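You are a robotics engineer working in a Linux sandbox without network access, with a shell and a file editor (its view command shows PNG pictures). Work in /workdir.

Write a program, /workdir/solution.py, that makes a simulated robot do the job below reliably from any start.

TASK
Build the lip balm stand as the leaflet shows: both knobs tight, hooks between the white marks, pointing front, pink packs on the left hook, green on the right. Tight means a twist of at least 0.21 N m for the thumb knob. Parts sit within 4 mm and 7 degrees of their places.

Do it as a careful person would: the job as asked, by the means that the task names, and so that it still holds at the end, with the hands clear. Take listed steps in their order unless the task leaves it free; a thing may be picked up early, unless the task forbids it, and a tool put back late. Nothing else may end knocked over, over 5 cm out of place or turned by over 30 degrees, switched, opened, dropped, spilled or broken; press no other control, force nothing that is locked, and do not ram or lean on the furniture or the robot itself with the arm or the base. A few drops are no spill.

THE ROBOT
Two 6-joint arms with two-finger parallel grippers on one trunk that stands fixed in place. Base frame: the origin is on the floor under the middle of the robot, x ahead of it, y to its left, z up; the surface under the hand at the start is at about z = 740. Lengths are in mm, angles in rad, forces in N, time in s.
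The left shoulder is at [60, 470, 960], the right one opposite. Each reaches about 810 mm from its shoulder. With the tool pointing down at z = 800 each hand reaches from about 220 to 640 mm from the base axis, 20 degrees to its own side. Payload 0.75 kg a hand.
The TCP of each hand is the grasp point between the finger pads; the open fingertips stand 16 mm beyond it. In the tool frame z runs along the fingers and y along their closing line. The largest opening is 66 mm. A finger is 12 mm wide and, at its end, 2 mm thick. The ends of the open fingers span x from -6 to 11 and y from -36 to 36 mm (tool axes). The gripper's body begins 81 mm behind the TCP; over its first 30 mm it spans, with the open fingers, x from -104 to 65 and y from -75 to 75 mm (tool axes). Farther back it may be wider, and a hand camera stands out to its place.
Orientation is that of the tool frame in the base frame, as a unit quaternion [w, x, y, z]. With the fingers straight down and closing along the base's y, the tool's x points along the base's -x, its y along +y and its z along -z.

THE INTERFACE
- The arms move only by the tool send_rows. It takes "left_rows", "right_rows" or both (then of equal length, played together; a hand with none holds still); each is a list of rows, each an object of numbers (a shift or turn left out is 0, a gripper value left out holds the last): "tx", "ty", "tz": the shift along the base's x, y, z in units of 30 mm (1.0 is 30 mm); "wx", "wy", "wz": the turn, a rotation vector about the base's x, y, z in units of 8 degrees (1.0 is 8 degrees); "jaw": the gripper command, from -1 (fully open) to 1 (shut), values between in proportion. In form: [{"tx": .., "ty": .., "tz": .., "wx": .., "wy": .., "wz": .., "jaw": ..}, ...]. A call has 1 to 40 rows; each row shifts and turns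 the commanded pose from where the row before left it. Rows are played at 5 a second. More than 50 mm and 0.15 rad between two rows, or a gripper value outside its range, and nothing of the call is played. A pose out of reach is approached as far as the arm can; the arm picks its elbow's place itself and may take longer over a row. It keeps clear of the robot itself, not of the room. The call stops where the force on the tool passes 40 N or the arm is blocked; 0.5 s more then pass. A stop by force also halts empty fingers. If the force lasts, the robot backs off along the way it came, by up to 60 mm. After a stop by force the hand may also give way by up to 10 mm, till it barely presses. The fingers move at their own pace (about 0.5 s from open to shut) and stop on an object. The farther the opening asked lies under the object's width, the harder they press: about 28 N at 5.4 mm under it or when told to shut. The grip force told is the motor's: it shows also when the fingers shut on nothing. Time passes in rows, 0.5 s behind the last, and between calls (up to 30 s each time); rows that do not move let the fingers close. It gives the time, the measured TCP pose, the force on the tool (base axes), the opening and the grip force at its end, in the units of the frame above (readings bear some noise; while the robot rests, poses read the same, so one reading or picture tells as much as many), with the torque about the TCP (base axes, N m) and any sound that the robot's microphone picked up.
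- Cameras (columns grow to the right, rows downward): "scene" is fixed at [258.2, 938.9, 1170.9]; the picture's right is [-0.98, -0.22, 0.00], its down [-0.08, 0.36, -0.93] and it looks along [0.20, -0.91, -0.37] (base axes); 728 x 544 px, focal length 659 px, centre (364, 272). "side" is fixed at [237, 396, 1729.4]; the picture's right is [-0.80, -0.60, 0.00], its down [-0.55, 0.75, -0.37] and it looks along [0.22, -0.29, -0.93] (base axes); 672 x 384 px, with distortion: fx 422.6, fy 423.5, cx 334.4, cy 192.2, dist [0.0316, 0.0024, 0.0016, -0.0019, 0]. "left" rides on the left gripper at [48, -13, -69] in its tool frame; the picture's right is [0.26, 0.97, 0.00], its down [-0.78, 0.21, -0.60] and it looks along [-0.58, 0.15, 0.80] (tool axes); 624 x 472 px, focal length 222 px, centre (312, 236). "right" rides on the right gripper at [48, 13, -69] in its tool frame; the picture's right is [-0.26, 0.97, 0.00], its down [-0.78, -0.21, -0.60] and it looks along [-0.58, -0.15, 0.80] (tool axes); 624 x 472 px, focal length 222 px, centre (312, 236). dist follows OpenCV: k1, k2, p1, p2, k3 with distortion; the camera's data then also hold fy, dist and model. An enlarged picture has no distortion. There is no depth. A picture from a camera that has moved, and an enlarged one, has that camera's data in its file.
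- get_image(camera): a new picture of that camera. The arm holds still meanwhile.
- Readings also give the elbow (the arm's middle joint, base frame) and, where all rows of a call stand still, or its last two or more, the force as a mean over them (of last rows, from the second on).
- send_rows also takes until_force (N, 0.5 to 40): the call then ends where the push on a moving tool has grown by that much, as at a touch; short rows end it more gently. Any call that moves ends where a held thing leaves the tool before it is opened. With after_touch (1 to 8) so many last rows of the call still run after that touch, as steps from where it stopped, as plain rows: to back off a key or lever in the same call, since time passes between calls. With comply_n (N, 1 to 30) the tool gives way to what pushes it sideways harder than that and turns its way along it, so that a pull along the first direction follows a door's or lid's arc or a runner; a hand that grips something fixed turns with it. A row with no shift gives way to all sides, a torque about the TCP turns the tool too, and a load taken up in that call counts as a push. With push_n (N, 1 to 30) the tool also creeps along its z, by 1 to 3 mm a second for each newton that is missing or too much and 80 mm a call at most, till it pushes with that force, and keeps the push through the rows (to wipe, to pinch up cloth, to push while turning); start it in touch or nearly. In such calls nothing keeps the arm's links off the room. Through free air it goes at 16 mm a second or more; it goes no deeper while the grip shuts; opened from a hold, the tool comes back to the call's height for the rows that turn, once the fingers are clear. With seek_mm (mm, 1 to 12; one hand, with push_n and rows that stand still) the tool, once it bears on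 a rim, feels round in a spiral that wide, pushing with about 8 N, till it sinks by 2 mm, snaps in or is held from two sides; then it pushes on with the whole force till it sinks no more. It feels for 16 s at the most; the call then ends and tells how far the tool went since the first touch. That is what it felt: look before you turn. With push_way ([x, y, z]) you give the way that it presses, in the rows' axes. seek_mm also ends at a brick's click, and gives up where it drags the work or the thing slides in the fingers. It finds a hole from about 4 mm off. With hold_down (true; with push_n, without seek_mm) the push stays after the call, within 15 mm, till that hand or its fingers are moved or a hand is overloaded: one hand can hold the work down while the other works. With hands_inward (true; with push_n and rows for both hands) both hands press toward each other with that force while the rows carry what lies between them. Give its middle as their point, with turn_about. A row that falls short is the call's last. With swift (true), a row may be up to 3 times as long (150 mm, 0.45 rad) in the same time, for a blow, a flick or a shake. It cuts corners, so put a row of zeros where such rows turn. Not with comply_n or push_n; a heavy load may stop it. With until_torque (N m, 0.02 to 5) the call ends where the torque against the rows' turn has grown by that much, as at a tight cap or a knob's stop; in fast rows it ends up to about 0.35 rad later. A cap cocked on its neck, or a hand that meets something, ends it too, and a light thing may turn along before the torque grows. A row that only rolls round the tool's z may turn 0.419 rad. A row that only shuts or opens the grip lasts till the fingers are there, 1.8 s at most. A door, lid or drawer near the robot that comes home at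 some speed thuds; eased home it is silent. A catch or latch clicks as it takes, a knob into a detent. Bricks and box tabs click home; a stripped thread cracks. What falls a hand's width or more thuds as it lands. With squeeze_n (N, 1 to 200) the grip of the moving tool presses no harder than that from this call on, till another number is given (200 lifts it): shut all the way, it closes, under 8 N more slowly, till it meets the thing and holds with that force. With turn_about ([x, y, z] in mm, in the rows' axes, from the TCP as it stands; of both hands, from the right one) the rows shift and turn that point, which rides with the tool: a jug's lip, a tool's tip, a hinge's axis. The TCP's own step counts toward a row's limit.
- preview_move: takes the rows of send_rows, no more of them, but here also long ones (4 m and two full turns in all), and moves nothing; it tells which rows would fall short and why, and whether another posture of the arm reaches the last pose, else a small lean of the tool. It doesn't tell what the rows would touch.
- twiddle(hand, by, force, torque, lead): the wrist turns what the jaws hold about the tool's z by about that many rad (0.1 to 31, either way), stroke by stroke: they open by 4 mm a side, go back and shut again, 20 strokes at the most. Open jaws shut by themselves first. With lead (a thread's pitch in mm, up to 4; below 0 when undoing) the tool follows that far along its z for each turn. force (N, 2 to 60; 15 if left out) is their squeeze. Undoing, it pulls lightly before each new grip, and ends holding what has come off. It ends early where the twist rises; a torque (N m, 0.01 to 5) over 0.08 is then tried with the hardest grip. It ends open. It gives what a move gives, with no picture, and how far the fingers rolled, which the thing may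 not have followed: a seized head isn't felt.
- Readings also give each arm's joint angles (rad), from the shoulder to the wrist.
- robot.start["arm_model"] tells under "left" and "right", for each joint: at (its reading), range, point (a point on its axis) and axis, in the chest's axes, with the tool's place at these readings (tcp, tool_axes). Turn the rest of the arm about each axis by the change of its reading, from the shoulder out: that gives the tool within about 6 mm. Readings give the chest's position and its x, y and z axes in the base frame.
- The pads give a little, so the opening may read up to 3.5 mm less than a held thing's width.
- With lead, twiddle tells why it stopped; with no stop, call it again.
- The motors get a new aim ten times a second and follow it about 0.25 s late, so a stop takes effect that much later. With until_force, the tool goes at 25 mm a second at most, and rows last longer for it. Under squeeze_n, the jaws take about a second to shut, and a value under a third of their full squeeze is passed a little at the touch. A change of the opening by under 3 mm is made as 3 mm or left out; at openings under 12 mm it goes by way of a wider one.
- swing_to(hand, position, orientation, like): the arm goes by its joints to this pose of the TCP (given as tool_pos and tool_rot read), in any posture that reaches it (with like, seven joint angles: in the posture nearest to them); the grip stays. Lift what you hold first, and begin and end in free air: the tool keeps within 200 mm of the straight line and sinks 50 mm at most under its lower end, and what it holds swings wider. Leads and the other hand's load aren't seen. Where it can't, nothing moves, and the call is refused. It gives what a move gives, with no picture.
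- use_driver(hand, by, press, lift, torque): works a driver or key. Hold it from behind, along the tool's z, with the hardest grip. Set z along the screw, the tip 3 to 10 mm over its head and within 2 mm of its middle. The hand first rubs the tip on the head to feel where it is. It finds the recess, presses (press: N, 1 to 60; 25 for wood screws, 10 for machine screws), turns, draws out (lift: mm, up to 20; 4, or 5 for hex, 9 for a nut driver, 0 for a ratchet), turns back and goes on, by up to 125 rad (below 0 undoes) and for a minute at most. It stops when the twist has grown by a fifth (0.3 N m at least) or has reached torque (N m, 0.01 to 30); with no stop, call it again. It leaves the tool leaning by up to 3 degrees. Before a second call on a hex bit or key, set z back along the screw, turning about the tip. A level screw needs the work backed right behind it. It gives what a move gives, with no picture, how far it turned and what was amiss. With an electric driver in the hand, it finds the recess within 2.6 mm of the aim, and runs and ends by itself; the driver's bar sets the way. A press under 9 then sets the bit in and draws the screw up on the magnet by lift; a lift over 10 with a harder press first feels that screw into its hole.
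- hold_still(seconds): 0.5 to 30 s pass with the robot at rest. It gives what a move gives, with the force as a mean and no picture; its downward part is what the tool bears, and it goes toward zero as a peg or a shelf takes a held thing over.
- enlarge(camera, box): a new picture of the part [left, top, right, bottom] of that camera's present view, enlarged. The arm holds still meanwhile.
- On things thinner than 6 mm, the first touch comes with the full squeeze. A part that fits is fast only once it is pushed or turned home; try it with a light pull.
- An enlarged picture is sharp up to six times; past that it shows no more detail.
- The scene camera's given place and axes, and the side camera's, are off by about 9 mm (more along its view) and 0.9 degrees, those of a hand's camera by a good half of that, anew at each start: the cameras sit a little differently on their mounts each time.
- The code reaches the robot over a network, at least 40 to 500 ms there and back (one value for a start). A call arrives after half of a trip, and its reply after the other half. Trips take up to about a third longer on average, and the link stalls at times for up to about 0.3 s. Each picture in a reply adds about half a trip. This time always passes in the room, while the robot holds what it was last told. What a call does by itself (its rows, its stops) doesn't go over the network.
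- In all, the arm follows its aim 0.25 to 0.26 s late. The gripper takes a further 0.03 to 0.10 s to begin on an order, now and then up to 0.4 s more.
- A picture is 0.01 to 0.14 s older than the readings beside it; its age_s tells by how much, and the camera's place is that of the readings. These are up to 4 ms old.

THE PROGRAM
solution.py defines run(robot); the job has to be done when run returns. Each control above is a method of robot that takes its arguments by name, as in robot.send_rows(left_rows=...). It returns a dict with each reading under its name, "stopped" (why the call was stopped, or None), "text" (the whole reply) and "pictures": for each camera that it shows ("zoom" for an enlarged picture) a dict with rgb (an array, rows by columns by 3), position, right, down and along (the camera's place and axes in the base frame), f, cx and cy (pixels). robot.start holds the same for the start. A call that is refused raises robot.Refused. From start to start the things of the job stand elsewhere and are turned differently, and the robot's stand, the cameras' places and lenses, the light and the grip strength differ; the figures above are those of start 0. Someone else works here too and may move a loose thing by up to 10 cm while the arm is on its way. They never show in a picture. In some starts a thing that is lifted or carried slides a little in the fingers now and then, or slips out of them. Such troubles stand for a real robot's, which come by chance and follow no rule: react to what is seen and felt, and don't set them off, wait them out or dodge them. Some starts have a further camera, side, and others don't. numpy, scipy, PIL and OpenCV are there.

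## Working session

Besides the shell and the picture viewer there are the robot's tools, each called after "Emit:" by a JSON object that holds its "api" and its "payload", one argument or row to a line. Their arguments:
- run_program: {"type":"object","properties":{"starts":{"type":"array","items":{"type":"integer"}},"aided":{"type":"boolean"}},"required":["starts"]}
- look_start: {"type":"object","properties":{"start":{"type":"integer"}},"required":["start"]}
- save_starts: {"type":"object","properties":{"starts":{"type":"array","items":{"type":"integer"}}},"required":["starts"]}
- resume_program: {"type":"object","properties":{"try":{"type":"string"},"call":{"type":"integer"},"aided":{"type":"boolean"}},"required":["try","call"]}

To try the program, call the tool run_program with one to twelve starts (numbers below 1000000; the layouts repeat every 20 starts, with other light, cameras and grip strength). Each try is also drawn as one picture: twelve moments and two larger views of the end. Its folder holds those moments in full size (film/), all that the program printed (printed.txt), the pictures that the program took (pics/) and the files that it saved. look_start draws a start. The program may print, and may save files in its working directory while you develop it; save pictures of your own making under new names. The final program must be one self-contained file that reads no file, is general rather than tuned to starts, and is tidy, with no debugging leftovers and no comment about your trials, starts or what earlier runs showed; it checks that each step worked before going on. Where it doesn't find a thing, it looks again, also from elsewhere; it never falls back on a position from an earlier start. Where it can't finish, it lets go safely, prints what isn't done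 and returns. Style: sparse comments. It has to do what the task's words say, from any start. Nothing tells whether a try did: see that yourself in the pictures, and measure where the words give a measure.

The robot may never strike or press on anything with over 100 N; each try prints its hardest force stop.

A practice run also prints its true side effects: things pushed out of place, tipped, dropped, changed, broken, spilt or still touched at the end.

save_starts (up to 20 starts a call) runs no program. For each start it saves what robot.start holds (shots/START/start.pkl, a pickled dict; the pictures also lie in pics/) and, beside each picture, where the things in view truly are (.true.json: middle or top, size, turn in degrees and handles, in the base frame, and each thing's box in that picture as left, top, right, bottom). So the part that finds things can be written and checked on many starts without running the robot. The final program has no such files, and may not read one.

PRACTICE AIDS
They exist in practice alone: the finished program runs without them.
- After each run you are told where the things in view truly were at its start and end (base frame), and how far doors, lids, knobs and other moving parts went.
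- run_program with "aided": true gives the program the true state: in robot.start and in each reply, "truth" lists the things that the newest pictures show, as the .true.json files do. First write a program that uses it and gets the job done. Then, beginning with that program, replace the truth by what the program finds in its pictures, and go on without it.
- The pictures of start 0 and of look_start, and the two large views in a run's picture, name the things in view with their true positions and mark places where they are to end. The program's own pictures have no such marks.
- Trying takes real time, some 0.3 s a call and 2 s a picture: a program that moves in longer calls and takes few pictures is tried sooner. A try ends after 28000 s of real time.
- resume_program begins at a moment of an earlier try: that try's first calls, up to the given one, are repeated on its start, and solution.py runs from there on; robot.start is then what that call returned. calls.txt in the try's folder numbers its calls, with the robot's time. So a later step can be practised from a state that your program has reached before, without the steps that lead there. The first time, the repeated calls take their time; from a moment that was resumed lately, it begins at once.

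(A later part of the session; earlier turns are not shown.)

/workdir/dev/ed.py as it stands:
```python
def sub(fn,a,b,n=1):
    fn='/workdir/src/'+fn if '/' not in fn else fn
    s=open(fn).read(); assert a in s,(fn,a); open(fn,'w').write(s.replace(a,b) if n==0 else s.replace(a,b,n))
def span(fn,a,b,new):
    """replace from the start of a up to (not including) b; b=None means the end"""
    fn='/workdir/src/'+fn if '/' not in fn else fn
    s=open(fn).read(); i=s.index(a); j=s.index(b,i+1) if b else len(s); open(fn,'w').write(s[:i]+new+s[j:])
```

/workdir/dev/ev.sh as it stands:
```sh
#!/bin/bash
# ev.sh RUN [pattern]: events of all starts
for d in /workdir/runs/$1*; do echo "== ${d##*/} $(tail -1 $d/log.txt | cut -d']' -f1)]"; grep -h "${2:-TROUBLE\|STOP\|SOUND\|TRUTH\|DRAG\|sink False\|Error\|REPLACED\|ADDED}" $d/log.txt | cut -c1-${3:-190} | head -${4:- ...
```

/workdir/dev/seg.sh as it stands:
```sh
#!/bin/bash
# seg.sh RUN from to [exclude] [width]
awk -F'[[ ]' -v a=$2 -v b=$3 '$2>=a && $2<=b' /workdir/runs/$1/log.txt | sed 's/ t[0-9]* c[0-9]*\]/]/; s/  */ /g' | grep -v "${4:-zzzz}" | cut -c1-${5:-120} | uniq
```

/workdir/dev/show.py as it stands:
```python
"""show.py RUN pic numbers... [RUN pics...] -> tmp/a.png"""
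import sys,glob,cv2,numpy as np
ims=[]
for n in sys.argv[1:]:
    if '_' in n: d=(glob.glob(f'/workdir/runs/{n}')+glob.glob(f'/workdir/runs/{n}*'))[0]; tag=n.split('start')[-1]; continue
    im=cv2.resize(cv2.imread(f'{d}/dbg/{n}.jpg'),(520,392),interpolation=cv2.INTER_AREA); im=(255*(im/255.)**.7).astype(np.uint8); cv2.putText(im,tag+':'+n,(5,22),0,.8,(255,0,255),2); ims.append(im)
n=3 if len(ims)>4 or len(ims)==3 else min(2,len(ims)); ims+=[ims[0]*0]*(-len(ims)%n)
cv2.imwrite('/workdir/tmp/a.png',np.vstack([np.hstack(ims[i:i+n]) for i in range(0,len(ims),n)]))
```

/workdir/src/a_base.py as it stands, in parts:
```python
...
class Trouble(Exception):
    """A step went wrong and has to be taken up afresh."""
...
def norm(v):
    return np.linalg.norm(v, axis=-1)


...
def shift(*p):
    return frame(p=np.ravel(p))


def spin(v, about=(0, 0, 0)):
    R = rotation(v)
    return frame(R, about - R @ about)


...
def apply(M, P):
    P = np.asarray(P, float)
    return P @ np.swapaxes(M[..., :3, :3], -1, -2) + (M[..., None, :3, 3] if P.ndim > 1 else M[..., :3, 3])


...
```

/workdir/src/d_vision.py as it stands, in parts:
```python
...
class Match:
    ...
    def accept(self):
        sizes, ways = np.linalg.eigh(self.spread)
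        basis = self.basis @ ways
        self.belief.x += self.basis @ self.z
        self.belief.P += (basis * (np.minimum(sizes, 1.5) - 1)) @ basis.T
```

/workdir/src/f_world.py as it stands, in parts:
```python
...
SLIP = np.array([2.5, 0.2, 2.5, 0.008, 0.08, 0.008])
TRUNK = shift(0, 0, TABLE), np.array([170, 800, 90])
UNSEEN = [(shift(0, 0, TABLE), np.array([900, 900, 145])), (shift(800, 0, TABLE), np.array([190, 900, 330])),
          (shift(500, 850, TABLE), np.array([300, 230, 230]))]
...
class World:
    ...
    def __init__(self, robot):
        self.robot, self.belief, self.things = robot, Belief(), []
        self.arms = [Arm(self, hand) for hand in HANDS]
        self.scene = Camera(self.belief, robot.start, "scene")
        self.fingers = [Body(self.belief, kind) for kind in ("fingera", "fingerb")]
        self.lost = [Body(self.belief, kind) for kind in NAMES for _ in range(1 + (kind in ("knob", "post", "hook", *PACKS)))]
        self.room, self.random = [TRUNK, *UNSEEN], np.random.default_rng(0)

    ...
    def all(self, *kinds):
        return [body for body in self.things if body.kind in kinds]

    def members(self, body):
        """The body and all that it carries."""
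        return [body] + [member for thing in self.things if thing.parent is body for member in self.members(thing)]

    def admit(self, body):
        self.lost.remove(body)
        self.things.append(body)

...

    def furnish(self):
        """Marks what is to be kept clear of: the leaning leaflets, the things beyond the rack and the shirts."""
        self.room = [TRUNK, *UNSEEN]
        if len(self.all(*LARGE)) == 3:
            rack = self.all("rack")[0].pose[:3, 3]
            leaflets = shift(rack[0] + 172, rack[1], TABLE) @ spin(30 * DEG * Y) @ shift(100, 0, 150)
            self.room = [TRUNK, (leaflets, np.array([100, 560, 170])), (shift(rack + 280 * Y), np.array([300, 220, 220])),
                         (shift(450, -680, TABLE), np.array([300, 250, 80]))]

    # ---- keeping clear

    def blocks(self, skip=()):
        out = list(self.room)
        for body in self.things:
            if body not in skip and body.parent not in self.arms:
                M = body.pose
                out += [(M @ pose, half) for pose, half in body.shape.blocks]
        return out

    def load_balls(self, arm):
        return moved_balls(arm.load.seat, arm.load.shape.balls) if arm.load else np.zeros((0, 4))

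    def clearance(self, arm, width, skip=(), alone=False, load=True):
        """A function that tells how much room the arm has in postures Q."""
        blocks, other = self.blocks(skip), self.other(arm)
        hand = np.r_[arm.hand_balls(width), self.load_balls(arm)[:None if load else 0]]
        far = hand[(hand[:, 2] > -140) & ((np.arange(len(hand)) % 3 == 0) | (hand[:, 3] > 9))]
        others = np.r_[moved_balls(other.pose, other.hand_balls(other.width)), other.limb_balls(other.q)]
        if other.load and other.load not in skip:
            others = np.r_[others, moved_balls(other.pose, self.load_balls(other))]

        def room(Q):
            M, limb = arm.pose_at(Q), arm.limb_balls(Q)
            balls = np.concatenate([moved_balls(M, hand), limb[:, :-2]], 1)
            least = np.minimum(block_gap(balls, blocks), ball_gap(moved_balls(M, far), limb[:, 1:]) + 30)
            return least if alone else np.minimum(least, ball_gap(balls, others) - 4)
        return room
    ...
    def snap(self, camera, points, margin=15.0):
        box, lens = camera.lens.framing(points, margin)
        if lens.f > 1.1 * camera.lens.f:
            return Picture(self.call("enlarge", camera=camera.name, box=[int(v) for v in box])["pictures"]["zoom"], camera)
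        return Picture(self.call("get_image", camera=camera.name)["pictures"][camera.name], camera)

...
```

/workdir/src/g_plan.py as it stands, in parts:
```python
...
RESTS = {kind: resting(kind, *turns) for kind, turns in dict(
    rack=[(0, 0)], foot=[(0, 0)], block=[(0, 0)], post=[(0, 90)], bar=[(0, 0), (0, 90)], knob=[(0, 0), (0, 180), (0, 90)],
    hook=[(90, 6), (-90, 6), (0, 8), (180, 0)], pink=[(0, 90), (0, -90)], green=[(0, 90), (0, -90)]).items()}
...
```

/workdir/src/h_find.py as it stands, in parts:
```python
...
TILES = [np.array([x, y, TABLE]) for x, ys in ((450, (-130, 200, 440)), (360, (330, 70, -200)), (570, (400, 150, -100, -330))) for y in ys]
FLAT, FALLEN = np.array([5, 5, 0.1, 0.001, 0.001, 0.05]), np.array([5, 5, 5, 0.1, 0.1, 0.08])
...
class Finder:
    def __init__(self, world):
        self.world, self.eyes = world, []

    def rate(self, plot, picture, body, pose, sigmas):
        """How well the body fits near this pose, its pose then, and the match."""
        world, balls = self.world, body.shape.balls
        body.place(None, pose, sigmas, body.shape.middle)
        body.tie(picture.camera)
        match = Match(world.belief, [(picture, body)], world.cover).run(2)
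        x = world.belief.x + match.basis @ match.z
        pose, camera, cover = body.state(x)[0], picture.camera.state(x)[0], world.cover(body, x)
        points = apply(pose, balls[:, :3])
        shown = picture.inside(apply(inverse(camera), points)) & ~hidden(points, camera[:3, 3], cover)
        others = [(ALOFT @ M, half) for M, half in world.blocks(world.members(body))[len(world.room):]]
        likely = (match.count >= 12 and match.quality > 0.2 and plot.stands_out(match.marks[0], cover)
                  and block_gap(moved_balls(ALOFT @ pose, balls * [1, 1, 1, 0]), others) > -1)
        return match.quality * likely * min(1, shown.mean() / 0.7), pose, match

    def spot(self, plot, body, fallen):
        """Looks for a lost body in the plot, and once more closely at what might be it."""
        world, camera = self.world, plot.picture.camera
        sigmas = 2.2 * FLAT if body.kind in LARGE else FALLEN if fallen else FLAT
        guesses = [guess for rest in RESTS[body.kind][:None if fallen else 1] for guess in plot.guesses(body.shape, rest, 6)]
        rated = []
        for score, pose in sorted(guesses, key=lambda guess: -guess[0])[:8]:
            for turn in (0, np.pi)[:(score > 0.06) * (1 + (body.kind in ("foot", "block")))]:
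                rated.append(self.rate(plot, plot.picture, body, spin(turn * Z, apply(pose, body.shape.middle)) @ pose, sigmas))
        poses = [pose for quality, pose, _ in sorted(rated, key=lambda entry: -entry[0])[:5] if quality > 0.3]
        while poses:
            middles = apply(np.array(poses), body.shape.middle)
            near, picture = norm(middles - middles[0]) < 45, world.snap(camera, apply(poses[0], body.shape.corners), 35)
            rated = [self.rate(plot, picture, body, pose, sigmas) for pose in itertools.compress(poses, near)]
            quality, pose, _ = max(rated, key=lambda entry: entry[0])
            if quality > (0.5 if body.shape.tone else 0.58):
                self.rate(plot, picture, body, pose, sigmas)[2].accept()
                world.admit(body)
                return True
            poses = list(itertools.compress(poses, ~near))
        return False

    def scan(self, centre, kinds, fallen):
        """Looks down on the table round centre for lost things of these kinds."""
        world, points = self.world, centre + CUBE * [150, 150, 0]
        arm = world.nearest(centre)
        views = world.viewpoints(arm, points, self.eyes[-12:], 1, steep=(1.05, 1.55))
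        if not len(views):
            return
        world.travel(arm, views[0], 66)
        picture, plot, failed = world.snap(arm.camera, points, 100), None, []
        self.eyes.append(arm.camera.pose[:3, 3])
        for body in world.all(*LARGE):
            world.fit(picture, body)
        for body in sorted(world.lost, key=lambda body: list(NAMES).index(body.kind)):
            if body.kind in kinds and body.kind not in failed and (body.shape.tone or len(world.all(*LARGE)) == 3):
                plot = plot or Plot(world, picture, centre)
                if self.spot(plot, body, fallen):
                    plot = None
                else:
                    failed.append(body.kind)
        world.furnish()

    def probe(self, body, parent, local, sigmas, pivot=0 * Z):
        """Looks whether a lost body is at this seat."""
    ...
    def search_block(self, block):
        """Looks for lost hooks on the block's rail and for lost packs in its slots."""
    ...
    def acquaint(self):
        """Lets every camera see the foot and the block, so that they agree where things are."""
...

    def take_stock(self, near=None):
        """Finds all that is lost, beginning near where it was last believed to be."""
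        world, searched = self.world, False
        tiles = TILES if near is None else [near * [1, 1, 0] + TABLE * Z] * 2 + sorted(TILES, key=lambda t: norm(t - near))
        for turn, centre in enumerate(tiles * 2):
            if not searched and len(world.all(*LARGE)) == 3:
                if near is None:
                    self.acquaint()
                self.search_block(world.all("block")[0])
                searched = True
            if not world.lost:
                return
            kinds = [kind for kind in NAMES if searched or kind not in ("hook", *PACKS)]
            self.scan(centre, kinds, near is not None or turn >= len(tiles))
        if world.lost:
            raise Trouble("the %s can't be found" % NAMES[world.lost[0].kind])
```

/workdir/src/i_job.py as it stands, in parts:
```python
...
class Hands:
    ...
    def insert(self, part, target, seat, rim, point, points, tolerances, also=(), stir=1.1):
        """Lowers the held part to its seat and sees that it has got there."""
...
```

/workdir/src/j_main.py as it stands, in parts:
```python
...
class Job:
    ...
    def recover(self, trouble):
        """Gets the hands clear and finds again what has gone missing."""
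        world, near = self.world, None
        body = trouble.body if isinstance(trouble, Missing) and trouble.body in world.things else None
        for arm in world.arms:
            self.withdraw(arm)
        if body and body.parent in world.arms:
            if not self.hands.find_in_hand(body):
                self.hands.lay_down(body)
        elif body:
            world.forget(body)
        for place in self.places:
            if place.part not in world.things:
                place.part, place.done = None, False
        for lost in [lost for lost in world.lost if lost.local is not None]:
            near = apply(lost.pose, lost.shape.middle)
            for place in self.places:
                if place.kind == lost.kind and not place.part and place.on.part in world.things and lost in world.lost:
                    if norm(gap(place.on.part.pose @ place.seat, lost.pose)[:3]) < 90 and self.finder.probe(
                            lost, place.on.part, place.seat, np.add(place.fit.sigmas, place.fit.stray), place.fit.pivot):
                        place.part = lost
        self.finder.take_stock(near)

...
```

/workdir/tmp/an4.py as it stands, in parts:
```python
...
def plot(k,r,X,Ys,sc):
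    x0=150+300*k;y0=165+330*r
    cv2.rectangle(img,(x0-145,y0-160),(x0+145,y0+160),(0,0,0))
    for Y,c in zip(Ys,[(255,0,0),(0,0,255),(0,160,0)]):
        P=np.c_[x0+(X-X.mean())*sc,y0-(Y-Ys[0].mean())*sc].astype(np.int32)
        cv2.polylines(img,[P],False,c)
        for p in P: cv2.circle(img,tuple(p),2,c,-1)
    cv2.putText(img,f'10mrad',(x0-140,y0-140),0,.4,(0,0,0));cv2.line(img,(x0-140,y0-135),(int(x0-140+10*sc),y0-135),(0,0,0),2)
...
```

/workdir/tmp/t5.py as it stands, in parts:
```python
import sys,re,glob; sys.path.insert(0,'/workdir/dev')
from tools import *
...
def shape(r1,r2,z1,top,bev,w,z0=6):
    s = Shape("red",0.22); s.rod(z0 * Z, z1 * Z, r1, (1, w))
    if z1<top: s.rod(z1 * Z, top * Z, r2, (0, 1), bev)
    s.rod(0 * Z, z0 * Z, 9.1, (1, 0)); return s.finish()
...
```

```bash
cd /workdir; dev/seg.sh 028_start2 25 66 "rate\|veto" 110 | head -90
```

```text
[25] pic17 left x2.0 block q0.21 n287 z1.9 d[0.6 -1.5 1.3 | 0.0 0.1 0.3]
[25] pic17 left x2.0 block q0.44 n284 z2.7 d[-10.3 8.7 13.6 | -0.3 0.0 0.2]
[25] pic17 left x2.0 block q0.44 n284 z2.2 d[-10.4 8.7 13.7 | -0.3 -0.1 0.3]
[25] NOTSEEN block pic 17
[26] travel right [ 490. -216. 937.] err [-0.0 -0.2 0.1 | -0.3 0.1 -0.1]
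[27] pic18 right x1.9 block q0.62 n252 z3.5 d[0.1 -3.5 0.9 | 0.6 -1.8 -0.9]
[28] pic19 scene x1.9 block q0.69 n111 z1.9 d[-9.8 -10.1 -0.5 | 0.9 0.1 0.7]
[29] travel left [540. 190. 908.] err [-1.7 -1.0 1.9 | -0.4 -0.1 -0.1]
[30] pic20 left x1.9 foot q0.89 n267 z2.6 d[-1.0 -1.8 -0.6 | -0.1 -0.3 0.1]
[31] travel right [502. 88. 868.] err [0.5 -0.1 2.2 | 0.3 -0.5 -0.2]
[32] pic21 right x1.7 foot q0.30 n280 z1.7 d[-2.5 0.3 -0.1 | -0.0 -0.0 0.1]
[32] pic21 right x1.7 foot q0.73 n277 z1.8 d[-16.3 0.5 0.6 | -0.6 0.1 -0.4]
[33] pic22 scene x3.8 foot q0.68 n119 z3.1 d[23.7 1.1 4.6 | 0.1 0.9 -0.0]
[34] pic23 scene x5.0 block q0.48 n270 z1.5 d[-1.7 -0.6 -0.9 | 0.1 -0.0 0.1]
[34] pic23 scene x5.0 block q0.48 n269 z1.1 d[3.0 -0.5 0.7 | 0.3 0.7 0.0]
[34] pic23 scene x5.0 block q0.49 n270 z0.7 d[5.6 -0.6 1.0 | 0.3 0.7 -0.0]
[34] pic23 scene x5.0 hook q0.28 n263 z2.5 d[-2.1 -3.8 1.3 | 0.4 0.2 -3.0]
[34] pic23 scene x5.0 hook q0.33 n261 z3.3 d[-1.9 -11.5 24.4 | -0.9 -1.3 -1.4]
[34] pic23 scene x5.0 hook q0.34 n283 z3.0 d[-0.8 -16.9 7.2 | -3.7 1.0 -5.0]
[34] NOTSEEN hook pic 23
[35] pic24 left x1.0 block q0.80 n22 z0.7 d[-0.3 0.4 0.3 | -0.0 0.0 -0.1]
[36] pic25 right x1.9 block q0.94 n89 z2.1 d[-0.1 -1.4 1.0 | 0.1 -0.0 -0.0]
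[37] travel right [ 390. -177. 851.] err [-0.9 0.5 -1.6 | 0.0 0.4 0.1]
[38] pic26 right x3.4 block q0.46 n267 z2.2 d[-1.8 -2.2 0.1 | 0.2 -0.3 -0.1]
[38] pic26 right x3.4 block q0.46 n269 z0.4 d[1.2 0.8 0.3 | 0.1 -0.1 0.1]
[38] pic26 right x3.4 block q0.48 n269 z0.8 d[1.8 1.3 -0.1 | 0.2 -0.7 -0.0]
[38] pic26 right x3.4 hook q0.32 n259 z1.3 d[-0.0 -1.8 1.9 | 1.1 -1.3 0.6]
[38] pic26 right x3.4 hook q0.31 n257 z2.8 d[13.4 -15.9 10.0 | -0.1 -0.7 -1.7]
[38] pic26 right x3.4 hook q0.37 n209 z2.8 d[9.6 -22.5 23.2 | 12.0 -13.1 -5.8]
[38] NOTSEEN hook pic 26
[39] travel right [ 383. -151. 887.] err [1.2 -0.5 0.2 | 0.3 0.1 -0.2]
[40] pic27 right x3.3 block q0.59 n270 z3.3 d[2.5 3.1 0.8 | -0.2 0.2 0.2]
[40] pic27 right x3.3 block q0.57 n269 z1.0 d[2.8 3.5 1.2 | 0.1 -0.4 0.1]
[40] pic27 right x3.3 hook q0.31 n268 z1.1 d[0.3 -0.5 -1.0 | -0.7 1.0 -0.5]
[40] pic27 right x3.3 hook q0.37 n266 z2.0 d[5.1 -7.7 3.8 | 4.7 -3.6 -0.6]
[40] pic27 right x3.3 hook q0.39 n266 z1.4 d[3.9 -6.8 3.8 | 3.9 -7.1 -1.3]
[40] NOTSEEN hook pic 27
[40] PROBE hook on block False
[41] pic28 right x3.3 block q0.22 n204 z1.0 d[-0.3 -0.4 0.1 | 0.0 -0.0 -0.0]
[41] pic28 right x3.3 block q0.49 n206 z0.5 d[1.6 3.3 0.7 | 0.1 -0.1 0.3]
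[41] pic28 right x3.3 block q0.50 n210 z0.5 d[1.5 3.4 0.9 | 0.2 0.1 0.3]
[41] NOTSEEN block pic 28
[41] pic28 right x3.3 hook q0.53 n256 z3.2 d[0.5 -2.9 4.2 | 3.7 -3.5 -0.1]
[41] pic28 right x3.3 hook q0.50 n251 z1.4 d[0.5 -2.8 4.3 | 4.4 -3.0 -0.2]
[41] survey hook sigma [0.5 0.5 0.6 | 0.5 0.7 1.0] abs[-166.2 30.8 -3. ] rel[-153.9 24. -3. ]
[41] PROBE hook on block True
[42] pic29 scene x3.1 block q0.96 n202 z1.9 d[1.9 -0.7 -2.1 | -0.1 0.0 -0.1]
[42] pic29 scene x3.1 pink q0.45 n39 z1.3 d[2.0 0.4 -0.6 | 0.0 -0.5 0.1]
[42] pic29 scene x3.1 pink q0.46 n39 z0.5 d[1.8 0.4 -0.7 | -0.0 -0.4 -0.2]
[42] pic29 scene x3.1 pink q0.28 n48 z1.3 d[-11.6 -1.6 3.7 | 0.0 3.1 -0.2]
[42] survey pink sigma [1.4 1.5 1.0 | 1.0 1.2 1.1] abs[168. -18.9 0.2] rel[180. -26.1 0.2]
[42] PROBE pink on block True
[43] pic30 left x3.4 block q0.32 n122 z1.8 d[0.1 -0.0 0.2 | 0.0 0.1 -0.0]
[43] pic30 left x3.4 block q0.90 n150 z1.1 d[-10.5 9.7 9.5 | 0.0 -0.0 -0.0]
[43] pic30 left x3.4 green q0.33 n58 z1.2 d[0.6 -1.7 -1.8 | -0.8 -0.1 -0.6]
[43] pic30 left x3.4 green q0.32 n58 z0.5 d[0.4 -1.7 -1.7 | -0.6 0.0 -0.5]
[43] pic30 left x3.4 green q0.43 n65 z0.3 d[0.4 1.3 1.3 | -0.6 -0.6 0.1]
[43] NOTSEEN green pic 30
[46] travel right [546. -98. 906.] err [-0.3 0.8 0.0 | 0.1 0.0 0.1]
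[47] pic33 right x4.4 block q0.57 n74 z0.4 d[0.3 -0.4 -0.3 | 0.0 0.1 0.1]
[47] pic33 right x4.4 block q0.95 n72 z1.1 d[-10.6 -7.2 -9.2 | 0.0 -0.0 -0.0]
[47] pic33 right x4.4 green q0.04 n264 z1.3 d[1.3 2.5 1.7 | 0.6 -1.3 0.5]
[47] pic33 right x4.4 green q0.19 n246 z2.7 d[-14.1 -5.1 -8.2 | -0.8 8.1 -1.0]
[47] pic33 right x4.4 green q0.32 n213 z2.8 d[-20.2 15.2 -2.3 | -0.3 23.0 0.7]
[47] NOTSEEN green pic 33
[48] travel right [539. -55. 884.] err [0.8 -0.3 1.1 | 0.0 -0.3 -0.2]
[49] pic34 right x3.0 block q0.91 n65 z1.8 d[2.3 -0.2 0.5 | -0.0 0.2 0.1]
[49] pic34 right x3.0 green q0.23 n248 z3.4 d[-7.6 3.2 -2.3 | 2.5 8.5 3.3]
[49] pic34 right x3.0 green q0.39 n159 z2.2 d[-17.6 6.2 -2.2 | 4.5 14.9 5.9]
[49] pic34 right x3.0 green q0.43 n141 z2.2 d[-6.5 0.9 0.9 | 5.6 19.1 7.5]
[49] NOTSEEN green pic 34
[49] PROBE green on block False
[50] pic35 right x2.9 block q0.81 n61 z1.0 d[0.1 -0.1 -0.0 | -0.0 0.0 0.0]
[50] pic35 right x2.9 pink q0.10 n248 z2.6 d[-7.6 3.0 -1.8 | 1.8 6.6 2.4]
[50] pic35 right x2.9 pink q0.33 n207 z2.2 d[-15.8 5.7 -1.9 | 4.6 14.8 5.9]
[50] pic35 right x2.9 pink q0.32 n160 z3.3 d[-14.3 22.6 7.9 | 13.0 -5.2 -2.9]
[50] NOTSEEN pink pic 35
[51] pic36 scene x3.5 block q0.96 n75 z0.9 d[0.6 0.4 -0.2 | -0.1 -0.0 0.0]
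[51] pic36 scene x3.5 pink q0.07 n116 z0.4 d[-1.0 -0.1 0.1 | 0.0 0.4 -0.5]
[51] pic36 scene x3.5 pink q0.10 n117 z1.1 d[-8.8 0.7 -0.1 | 0.5 3.7 -7.6]
[51] pic36 scene x3.5 pink q0.20 n131 z1.9 d[-20.5 -5.3 9.2 | -4.1 8.8 -6.1]
[51] NOTSEEN pink pic 36
[52] pic37 left x3.4 block q0.41 n126 z0.4 d[-0.2 -0.1 -0.5 | -0.0 -0.0 -0.0]
[52] pic37 left x3.4 block q0.91 n147 z0.9 d[-9.3 7.6 7.4 | 0.0 -0.1 0.0]
[52] pic37 left x3.4 pink q0.39 n60 z1.1 d[-0.4 1.4 1.7 | 0.5 -0.0 0.5]
[52] pic37 left x3.4 pink q0.40 n61 z0.6 d[0.5 1.2 1.2 | -0.7 -0.6 0.0]
[52] pic37 left x3.4 pink q0.12 n47 z0.9 d[-3.8 -0.4 -0.4 | 6.0 3.3 1.1]
[53] travel right [536. -77. 892.] err [-0.3 0.3 -2.2 | -0.0 0.2 0.1]
[54] pic38 right x3.7 block q0.32 n65 z0.5 d[0.3 -0.3 -0.5 | 0.0 0.2 0.0]
[54] pic38 right x3.7 block q0.90 n57 z0.9 d[-8.5 -4.8 -10.0 | 0.1 0.1 -0.1]
```

View /workdir/runs/028_start0/film.png

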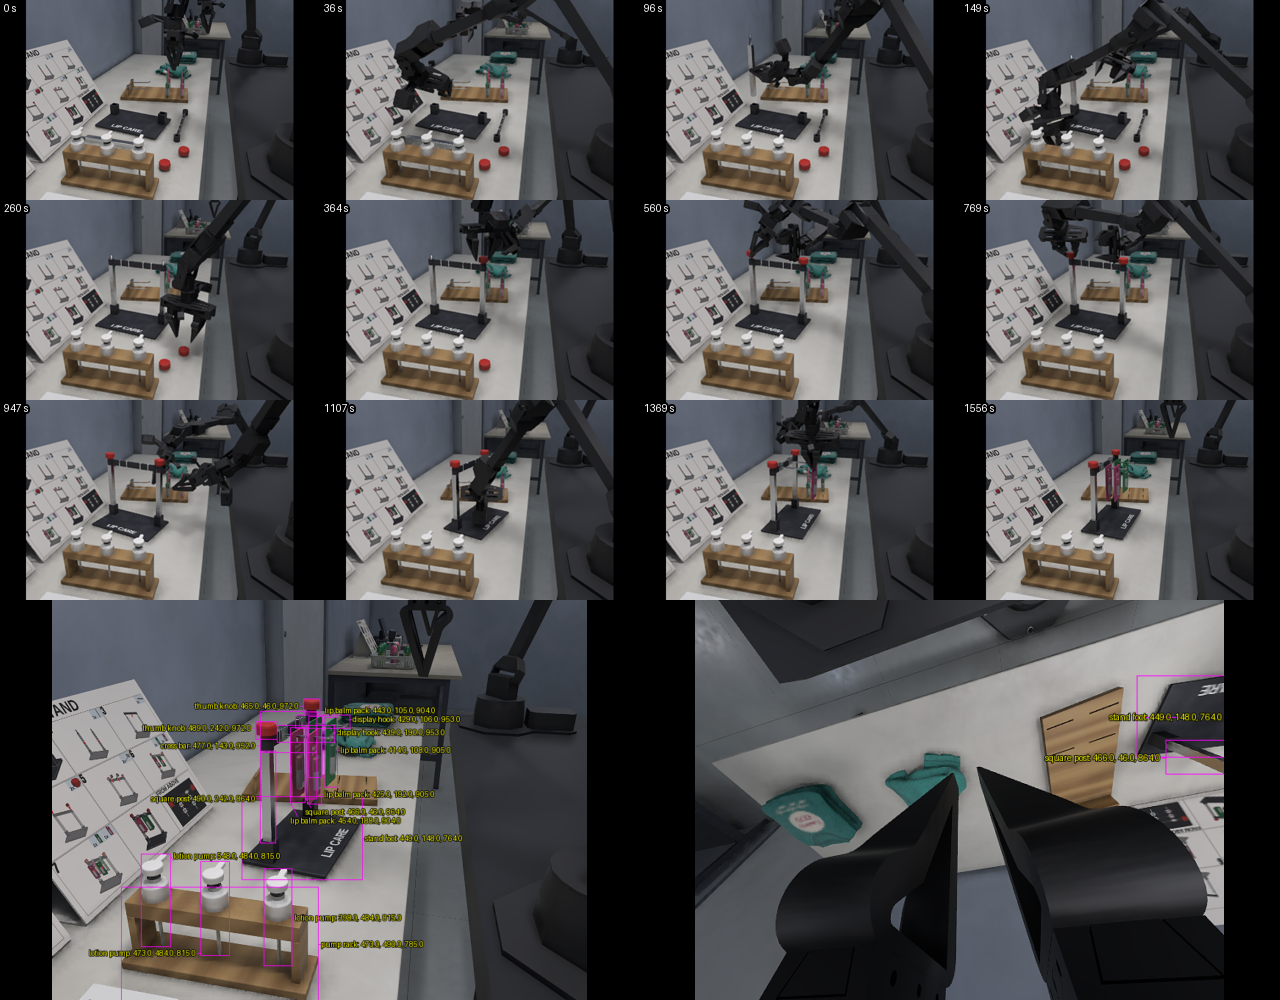

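```bash
cd /workdir; grep -B8 "FOUND block" runs/028_start2/log.txt | cut -c1-120;  for i in 0 3 5; do grep -B6 "FOUND block" runs/028_start$i/log.txt | grep block | cut -c1-100; done; n=$(grep -B1 "FOUND block" runs/028_start2/log.txt | grep -o "pic[0-9]*" | tr -d pic); python dev/show.py 028_start2 $((n-1)) $n 17
```

```text
[11 t10 c3]    rate pic5 block q0.46 [375. -49. 768.] [-0.  0.  1.] [-0.1 -1.   0. ]
[11 t10 c3]    rate pic5 block q0.49 [373. -50. 768.] [-0.  0.  1.] [ 0.1  1.  -0. ]
[12 t10 c3]    rate pic7 block q0.70 [457. -55. 768.] [-0.  0.  1.] [-0.1 -1.   0. ]
[12 t10 c3]    rate pic7 block q0.70 [453. -56. 768.] [-0.  0.  1.] [ 0.1  1.  -0. ]
[12 t10 c3]    rate pic7 block q0.70 [453. -56. 768.] [-0.  0.  1.] [ 0.1  1.  -0. ]
[12 t10 c3]    rate pic7 block q0.63 [441. -69. 768.] [-0.  0.  1.] [ 0.1  1.  -0. ]
[12 t10 c3]    rate pic7 block q0.70 [457. -55. 768.] [-0.  0.  1.] [-0.1 -1.   0. ]
[12 t10 c3]    rate pic7 block q0.70 [453. -56. 768.] [-0.  0.  1.] [ 0.1  1.  -0. ]
[12 t10 c3] FOUND block [452.7 -55.7 740. ] 85.0 [-17.3   1.3  -0.1]
[13 t10 c3]    rate pic8 block q0.89 [489. -99. 768.] [-0.  0.  1.] [ 0.1 -1.   0. ]
[13 t10 c3]    rate pic8 block q0.89 [489. -99. 768.] [-0.  0.  1.] [ 0.1 -1.   0. ]
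[13 t10 c3]    rate pic8 block q0.89 [489. -99. 768.] [-0.  0.  1.] [ 0.1 -1.   0. ]
[13 t10 c3]    rate pic8 block q0.47 [ 476. -127.  768.] [-0. -0.  1.] [-0.1  1.   0. ]
[13 t10 c3]    rate pic8 block q0.43 [ 500. -120.  768.] [-0. -0.  1.] [-0.1  1.   0. ]
[13 t10 c3]    rate pic8 block q0.89 [489. -99. 768.] [-0.  0.  1.] [ 0.1 -1.   0. ]
[13 t10 c3] FOUND block [489.5 -99.2 740. ] -82.0 [-11.5   7.8  -0.1]
[32 t56 c16]    veto pic19 block q0.44 [ 519. -157.  768.]
[33 t56 c17]    rate pic20 block q0.73 [ 468. -159.  768.] [-0.  0.  1.] [ 0. -1.  0.]
[33 t56 c17]    rate pic20 block q0.73 [ 468. -159.  768.] [-0.  0.  1.] [ 0. -1.  0.]
[33 t56 c17]    rate pic20 block q0.56 [ 468. -159.  768.] [-0.  0.  1.] [-0.  1. -0.]
[33 t56 c17]    rate pic20 block q0.56 [ 468. -159.  768.] [-0.  0.  1.] [-0.  1. -0.]
[33 t56 c17]    rate pic20 block q0.73 [ 468. -159.  768.] [-0.  0.  1.] [ 0. -1.  0.]
[33 t56 c17] FOUND block [ 467.8 -159.3  740.1] -88.5 [0.7 1.8 0.1]
[12 t12 c3]    rate pic7 block q0.77 [ 522. -119.  768.] [ 0. -0.  1.] [-0.4 -0.9 -0. ]
[12 t12 c3]    rate pic7 block q0.77 [ 522. -119.  768.] [ 0. -0.  1.] [-0.4 -0.9 -0. ]
[12 t12 c3]    rate pic7 block q0.84 [ 525. -120.  768.] [ 0. -0.  1.] [-0.4 -0.9 -0. ]
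[12 t12 c3]    rate pic7 block q0.57 [ 525. -126.  768.] [ 0. -0.  1.] [0.4 0.9 0. ]
[12 t12 c3]    rate pic7 block q0.57 [ 524. -126.  768.] [ 0. -0.  1.] [0.4 0.9 0. ]
[12 t12 c3]    rate pic7 block q0.77 [ 522. -119.  768.] [ 0. -0.  1.] [-0.4 -0.9 -0. ]
[12 t12 c3] FOUND block [ 522.3 -118.9  740. ] -111.1 [  7.3 -12.9  -0.1]
```

View /workdir/tmp/a.png

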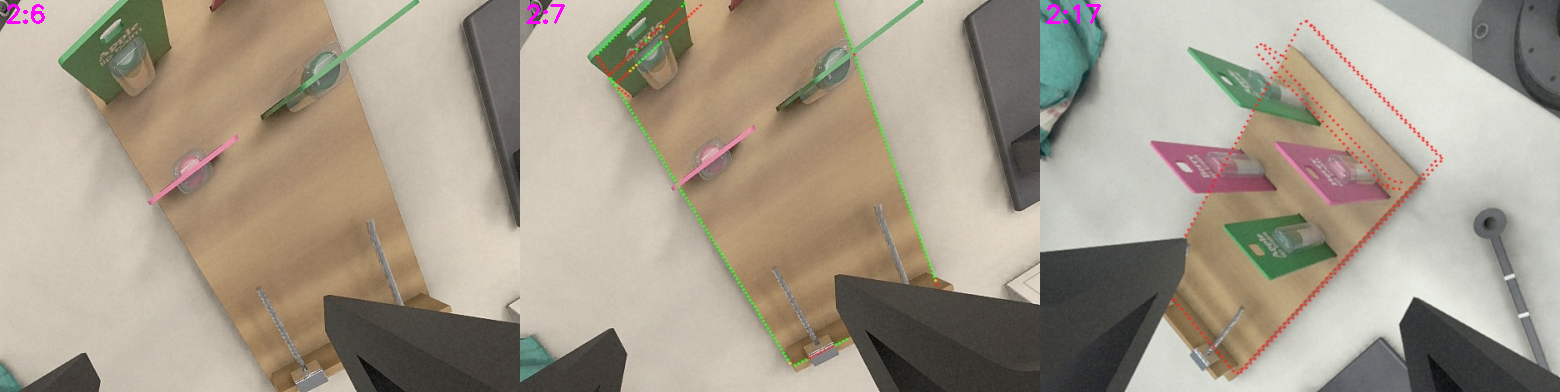

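```bash
cd /workdir; export OMP_NUM_THREADS=1; cat > tmp/e.py <<'E'
import sys; sys.path.insert(0,'/workdir/dev')
from ed import *
span('h_find.py','    def spot(','    def scan(','''    def spot(self, plot, body, fallen):
        """Looks for a lost body in the plot, and once more closely at what might be it."""
        world, camera, middle = self.world, plot.picture.camera, body.shape.middle
        sigmas = 2.2 * FLAT if body.kind in LARGE else FALLEN if fallen else FLAT

        def rank(picture, poses):
            return sorted((self.rate(plot, picture, body, pose, sigmas)[:2] for pose in poses), key=lambda entry: -entry[0])

        guesses = [guess for rest in RESTS[body.kind][:None if fallen else 1] for guess in plot.guesses(body.shape, rest, 6)]
        poses = [pose for score, pose in sorted(guesses, key=lambda guess: -guess[0])[:8] if score > 0.06]
        poses = [pose for quality, pose in rank(plot.picture, poses)[:5] if quality > 0.3]
        while poses:
            middles = apply(np.array(poses), middle)
            near, picture = norm(middles - middles[0]) < 45, world.snap(camera, apply(poses[0], body.shape.corners), 35)
            pose = rank(picture, itertools.compress(poses, near))[0][1]
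            (quality, pose), (rival, _) = rank(picture, [pose, spin(np.pi * Z, apply(pose, middle)) @ pose])
            if quality > (0.5 if body.shape.tone else 0.58) and (quality > rival + 0.1 or body.kind not in ("foot", "block", "post")):
                self.rate(plot, picture, body, pose, sigmas)[2].accept()
                world.admit(body)
                return True
            if quality > 0.42:
                self.leads.append(apply(pose, middle))
            poses = list(itertools.compress(poses, ~near))
        return False

''')
sub('h_find.py','self.world, self.eyes = world, []','self.world, self.eyes, self.leads = world, [], []')
sub('h_find.py','''        world.furnish()

''','''
''')
sub('h_find.py','world.blocks(world.members(body))[len(world.room):]','world.blocks(world.members(body), room=False)')
span('h_find.py','    def take_stock(',None,'''    def take_stock(self, near=None):
        """Finds all that is lost, beginning near where it was last believed to be."""
        world, searched, scanned = self.world, False, []
        tiles = TILES if near is None else [near] * 2 + sorted(TILES, key=lambda tile: norm(tile - near))
        tiles, self.leads = tiles + TILES, []
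        while True:
            if not searched and len(world.all(*LARGE)) == 3:
                if not world.stocked:
                    self.acquaint()
                self.search_block(world.all("block")[0])
                searched = True
            if not world.lost:
                world.stocked = True
                return
            if not tiles:
                raise Trouble("the %s can't be found" % NAMES[world.lost[0].kind])
            leads = [lead for lead in self.leads if all(norm((lead - centre)[:2]) > 80 for centre in scanned)]
            scanned.append((leads[0] if leads else tiles.pop(0)) * [1, 1, 0] + TABLE * Z)
            kinds, self.leads = [kind for kind in NAMES if searched or kind not in ("hook", *PACKS)], []
            self.scan(scanned[-1], kinds, world.stocked or len(tiles) < len(TILES))
''')
span('f_world.py','    def furnish(','    def load_balls(','''    # ---- keeping clear

    def room(self):
        """What is to be kept clear of besides the parts: the leaning leaflets, the things beyond the rack and the shirts."""
        if len(self.all(*LARGE)) < 3:
            return [TRUNK, *UNSEEN]
        rack = self.all("rack")[0].pose[:3, 3]
        leaflets = shift(rack[0] + 172, rack[1], TABLE) @ spin(30 * DEG * Y) @ shift(100, 0, 150)
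        return [TRUNK, (leaflets, np.array([100, 560, 170])), (shift(rack + 280 * Y), np.array([300, 220, 220])),
                (shift(450, -680, TABLE), np.array([300, 250, 80]))] + [(self.all("block")[0].pose, LOADED)] * (not self.stocked)

    def blocks(self, skip=(), room=True):
        out = self.room() if room else []
        for body in self.things:
            if body not in skip and body.parent not in self.arms:
                M = body.pose
                out += [(M @ pose, half) for pose, half in body.shape.blocks]
        return out

''')
sub('f_world.py','self.room, self.random = [TRUNK, *UNSEEN], np.random','self.stocked, self.random = False, np.random')
sub('f_world.py','TRUNK = shift(0, 0, TABLE), np.array([170, 800, 90])','TRUNK, LOADED = (shift(0, 0, TABLE), np.array([170, 800, 90])), np.array([75, 150, 120])')
sub('j_main.py','for lost in [lost for lost in world.lost if lost.local is not None]:','for lost in [lost for lost in world.lost if world.stocked]:')
E
python tmp/e.py; dev/ev.sh 028 "TROUBLE\|STOP\|SOUND\|DRAG\|sink False\|Error\|CHECKPOINT\|CORRECT\|INHAND\|LAYDOWN\|SHY" 150 40 | grep -v "can't be found"
```

```text
== 028_start0 [1027 t1556 c105]
[55 t66 c16] CHECKPOINT 0 call 55
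[86 t116 c23] CHECKPOINT 1 call 86
[121 t181 c29] CHECKPOINT 2 call 121
[156 t254 c34] CHECKPOINT 3 call 156
[350 t502 c47] CHECKPOINT 4 call 350
[624 t913 c59] CHECKPOINT 5 call 624
[624 t913 c59] DRAG [510.9 188.7 740.4] 170.0 ('left', array([98., 30., 62.]), array([-0.7,  0.3, -0.6]), '[492.1 136.5 740.4] -161.9')
[627 t926 c61] TROUBLE the straight way is out of reach | line < settle < drag < draw_foot < advance
[639 t947 c62] DRAG [519.1 198.4 740.4] 164.5 ('left', array([98., 30., 62.]), array([-0.9,  0. , -0.5]), '[517.4 151.1 740.4] -165.8')
[659 t975 c63] DRAGGED [513.3 148.6 740.3] -171.0
[659 t975 c63] DRAG [513.3 148.6 740.3] -171.0 ('left', array([98., 30., 62.]), array([-0.6,  0.6, -0.5]), '[485.4  96.3 740.3] -152.9')
[677 t1004 c64] DRAGGED [484.8  99.7 740.3] -154.6
[677 t1004 c64] DRAG [484.8  99.7 740.3] -154.6 ('left', array([-98.,  30.,  62.]), array([-0.8,  0.3, -0.5]), '[471.9 143.7 740.3] -124.6')
[706 t1044 c66] DRAGGED [469.5 148.8 740.3] -130.3
[706 t1044 c66] DRAG [469.5 148.8 740.3] -130.3 ('left', array([-98.,  30.,  62.]), array([-0.8,  0.3, -0.5]), '[439.6 183.5 740.2] -100.3')
[724 t1065 c66] DRAGGED [434.5 184.2 740.2] -106.4
[724 t1065 c67] DRAG [434.5 184.2 740.2] -106.4 ('left', array([98., 30., 62.]), array([-0.3,  0.7, -0.6]), '[439.3 145.2 740.2] -103.9')
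[738 t1089 c67] DRAGGED [433.6 147.  740.2] -105.8
[738 t1089 c67] DRAG [433.6 147.  740.2] -105.8 ('left', array([98., 30., 62.]), array([ 0.8,  0.3, -0.5]), '[451.7 150.6 740.3] -93.8')
[753 t1119 c68] DRAGGED [451.9 151.2 740.3] -96.6
[753 t1119 c68] DRAG [451.9 151.2 740.3] -96.6 None
[806 t1216 c77] CHECKPOINT 6 call 806
[806 t1216 c77] DRAG [451.5 151.7 740.3] -96.4 None
[888 t1341 c85] CHECKPOINT 7 call 888
[921 t1394 c91] CHECKPOINT 8 call 921
[952 t1442 c94] CHECKPOINT 9 call 952
[994 t1513 c101] CHECKPOINT 10 call 994
[1019 t1546 c103] CHECKPOINT 11 call 1019
== 028_start2 [689 t1172 c331]
== 028_start3 [1034 t1815 c130]
[64 t100 c24] CHECKPOINT 0 call 64
[97 t165 c31]  sink False [2.9 -2.6 36.5 | -0.4 -0.0 0.6]
[124 t220 c36]  sink False [3.5 -1.5 36.3 | -0.2 -0.0 0.7]
[134 t238 c37]  sink False [3.4 -0.5 36.7 | -0.2 -0.1 0.6]
[143 t253 c38]  sink False [3.6 -0.4 36.7 | -0.3 -0.4 0.6]
[152 t269 c38]  sink False [3.9 -0.5 37.2 | -0.4 -0.4 0.7]
[168 t290 c41] CHECKPOINT 1 call 168
[207 t374 c46] CHECKPOINT 2 call 207
[216 t393 c47] STOP send_rows stopped in row 6 (left hand): the held thing left the tool; the commanded pose is now the measured one 
[216 t393 c47] TROUBLE the cross bar has slipped out | send < drive < line < fetch < mount < advance
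[253 t448 c51] CHECKPOINT 3 call 253
[435 t738 c65] CHECKPOINT 4 call 435
[472 t815 c69]  sink False [1.3 -0.0 5.8 | -0.6 -0.7 -0.1]
[726 t1248 c81] CHECKPOINT 5 call 726
[726 t1248 c81] DRAG [469.4 100.  740. ] -86.1 ('left', array([-98.,  30.,  62.]), array([ 0. ,  0.9, -0.5]), '[465.5 134.7 740. ] -79.5')
[754 t1289 c81] DRAGGED [472.2 141.3 740. ] -84.0
[754 t1289 c82] DRAG [472.2 141.3 740. ] -84.0 ('left', array([98., 30., 62.]), array([ 0.8,  0.3, -0.5]), '[455.3 133.7 740. ] -96.0')
[779 t1327 c82] DRAGGED [456.7 132.8 740. ] -92.2
[779 t1327 c82] DRAG [456.7 132.8 740. ] -92.2 None
[823 t1424 c95] CHECKPOINT 6 call 823
[823 t1424 c95] DRAG [456.7 132.7 740. ] -92.2 None
[856 t1477 c99] CHECKPOINT 7 call 856
[901 t1571 c108] CHECKPOINT 8 call 901
[934 t1635 c113] CHECKPOINT 9 call 934
[984 t1715 c122] CHECKPOINT 10 call 984
[1025 t1797 c129] CHECKPOINT 11 call 1025
== 028_start5 [1103 t1866 c116]
[49 t73 c17] CHECKPOINT 0 call 49
[88 t145 c23] CHECKPOINT 1 call 88
[142 t237 c31] CHECKPOINT 2 call 142
[168 t286 c36] CHECKPOINT 3 call 168
[174 t300 c38] TROUBLE the thumb knob isn't where it should be | survey < grasp < fetch < mount < advance
[416 t713 c54] CHECKPOINT 4 call 416
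[753 t1246 c68] CHECKPOINT 5 call 753
[753 t1246 c68] DRAG [538.2 145.3 740.2] -94.5 ('left', array([-98.,  30.,  62.]), array([ 0.9, -0. , -0.5]), '[500.4 141.4 740. ] -70.7')
[771 t1278 c69] DRAGGED [498.5 145.3 740.1] -75.7
[771 t1278 c69] DRAG [498.5 145.3 740.1] -75.7 None
[828 t1375 c79] CHECKPOINT 6 call 828
[828 t1375 c79] DRAG [499.  145.3 740.1] -75.6 None
[910 t1536 c88] CHECKPOINT 7 call 910
[952 t1606 c94] CHECKPOINT 8 call 952
[979 t1651 c98] CHECKPOINT 9 call 979
[1031 t1746 c104] CHECKPOINT 10 call 1031
[1091 t1847 c112] CHECKPOINT 11 call 1091
```

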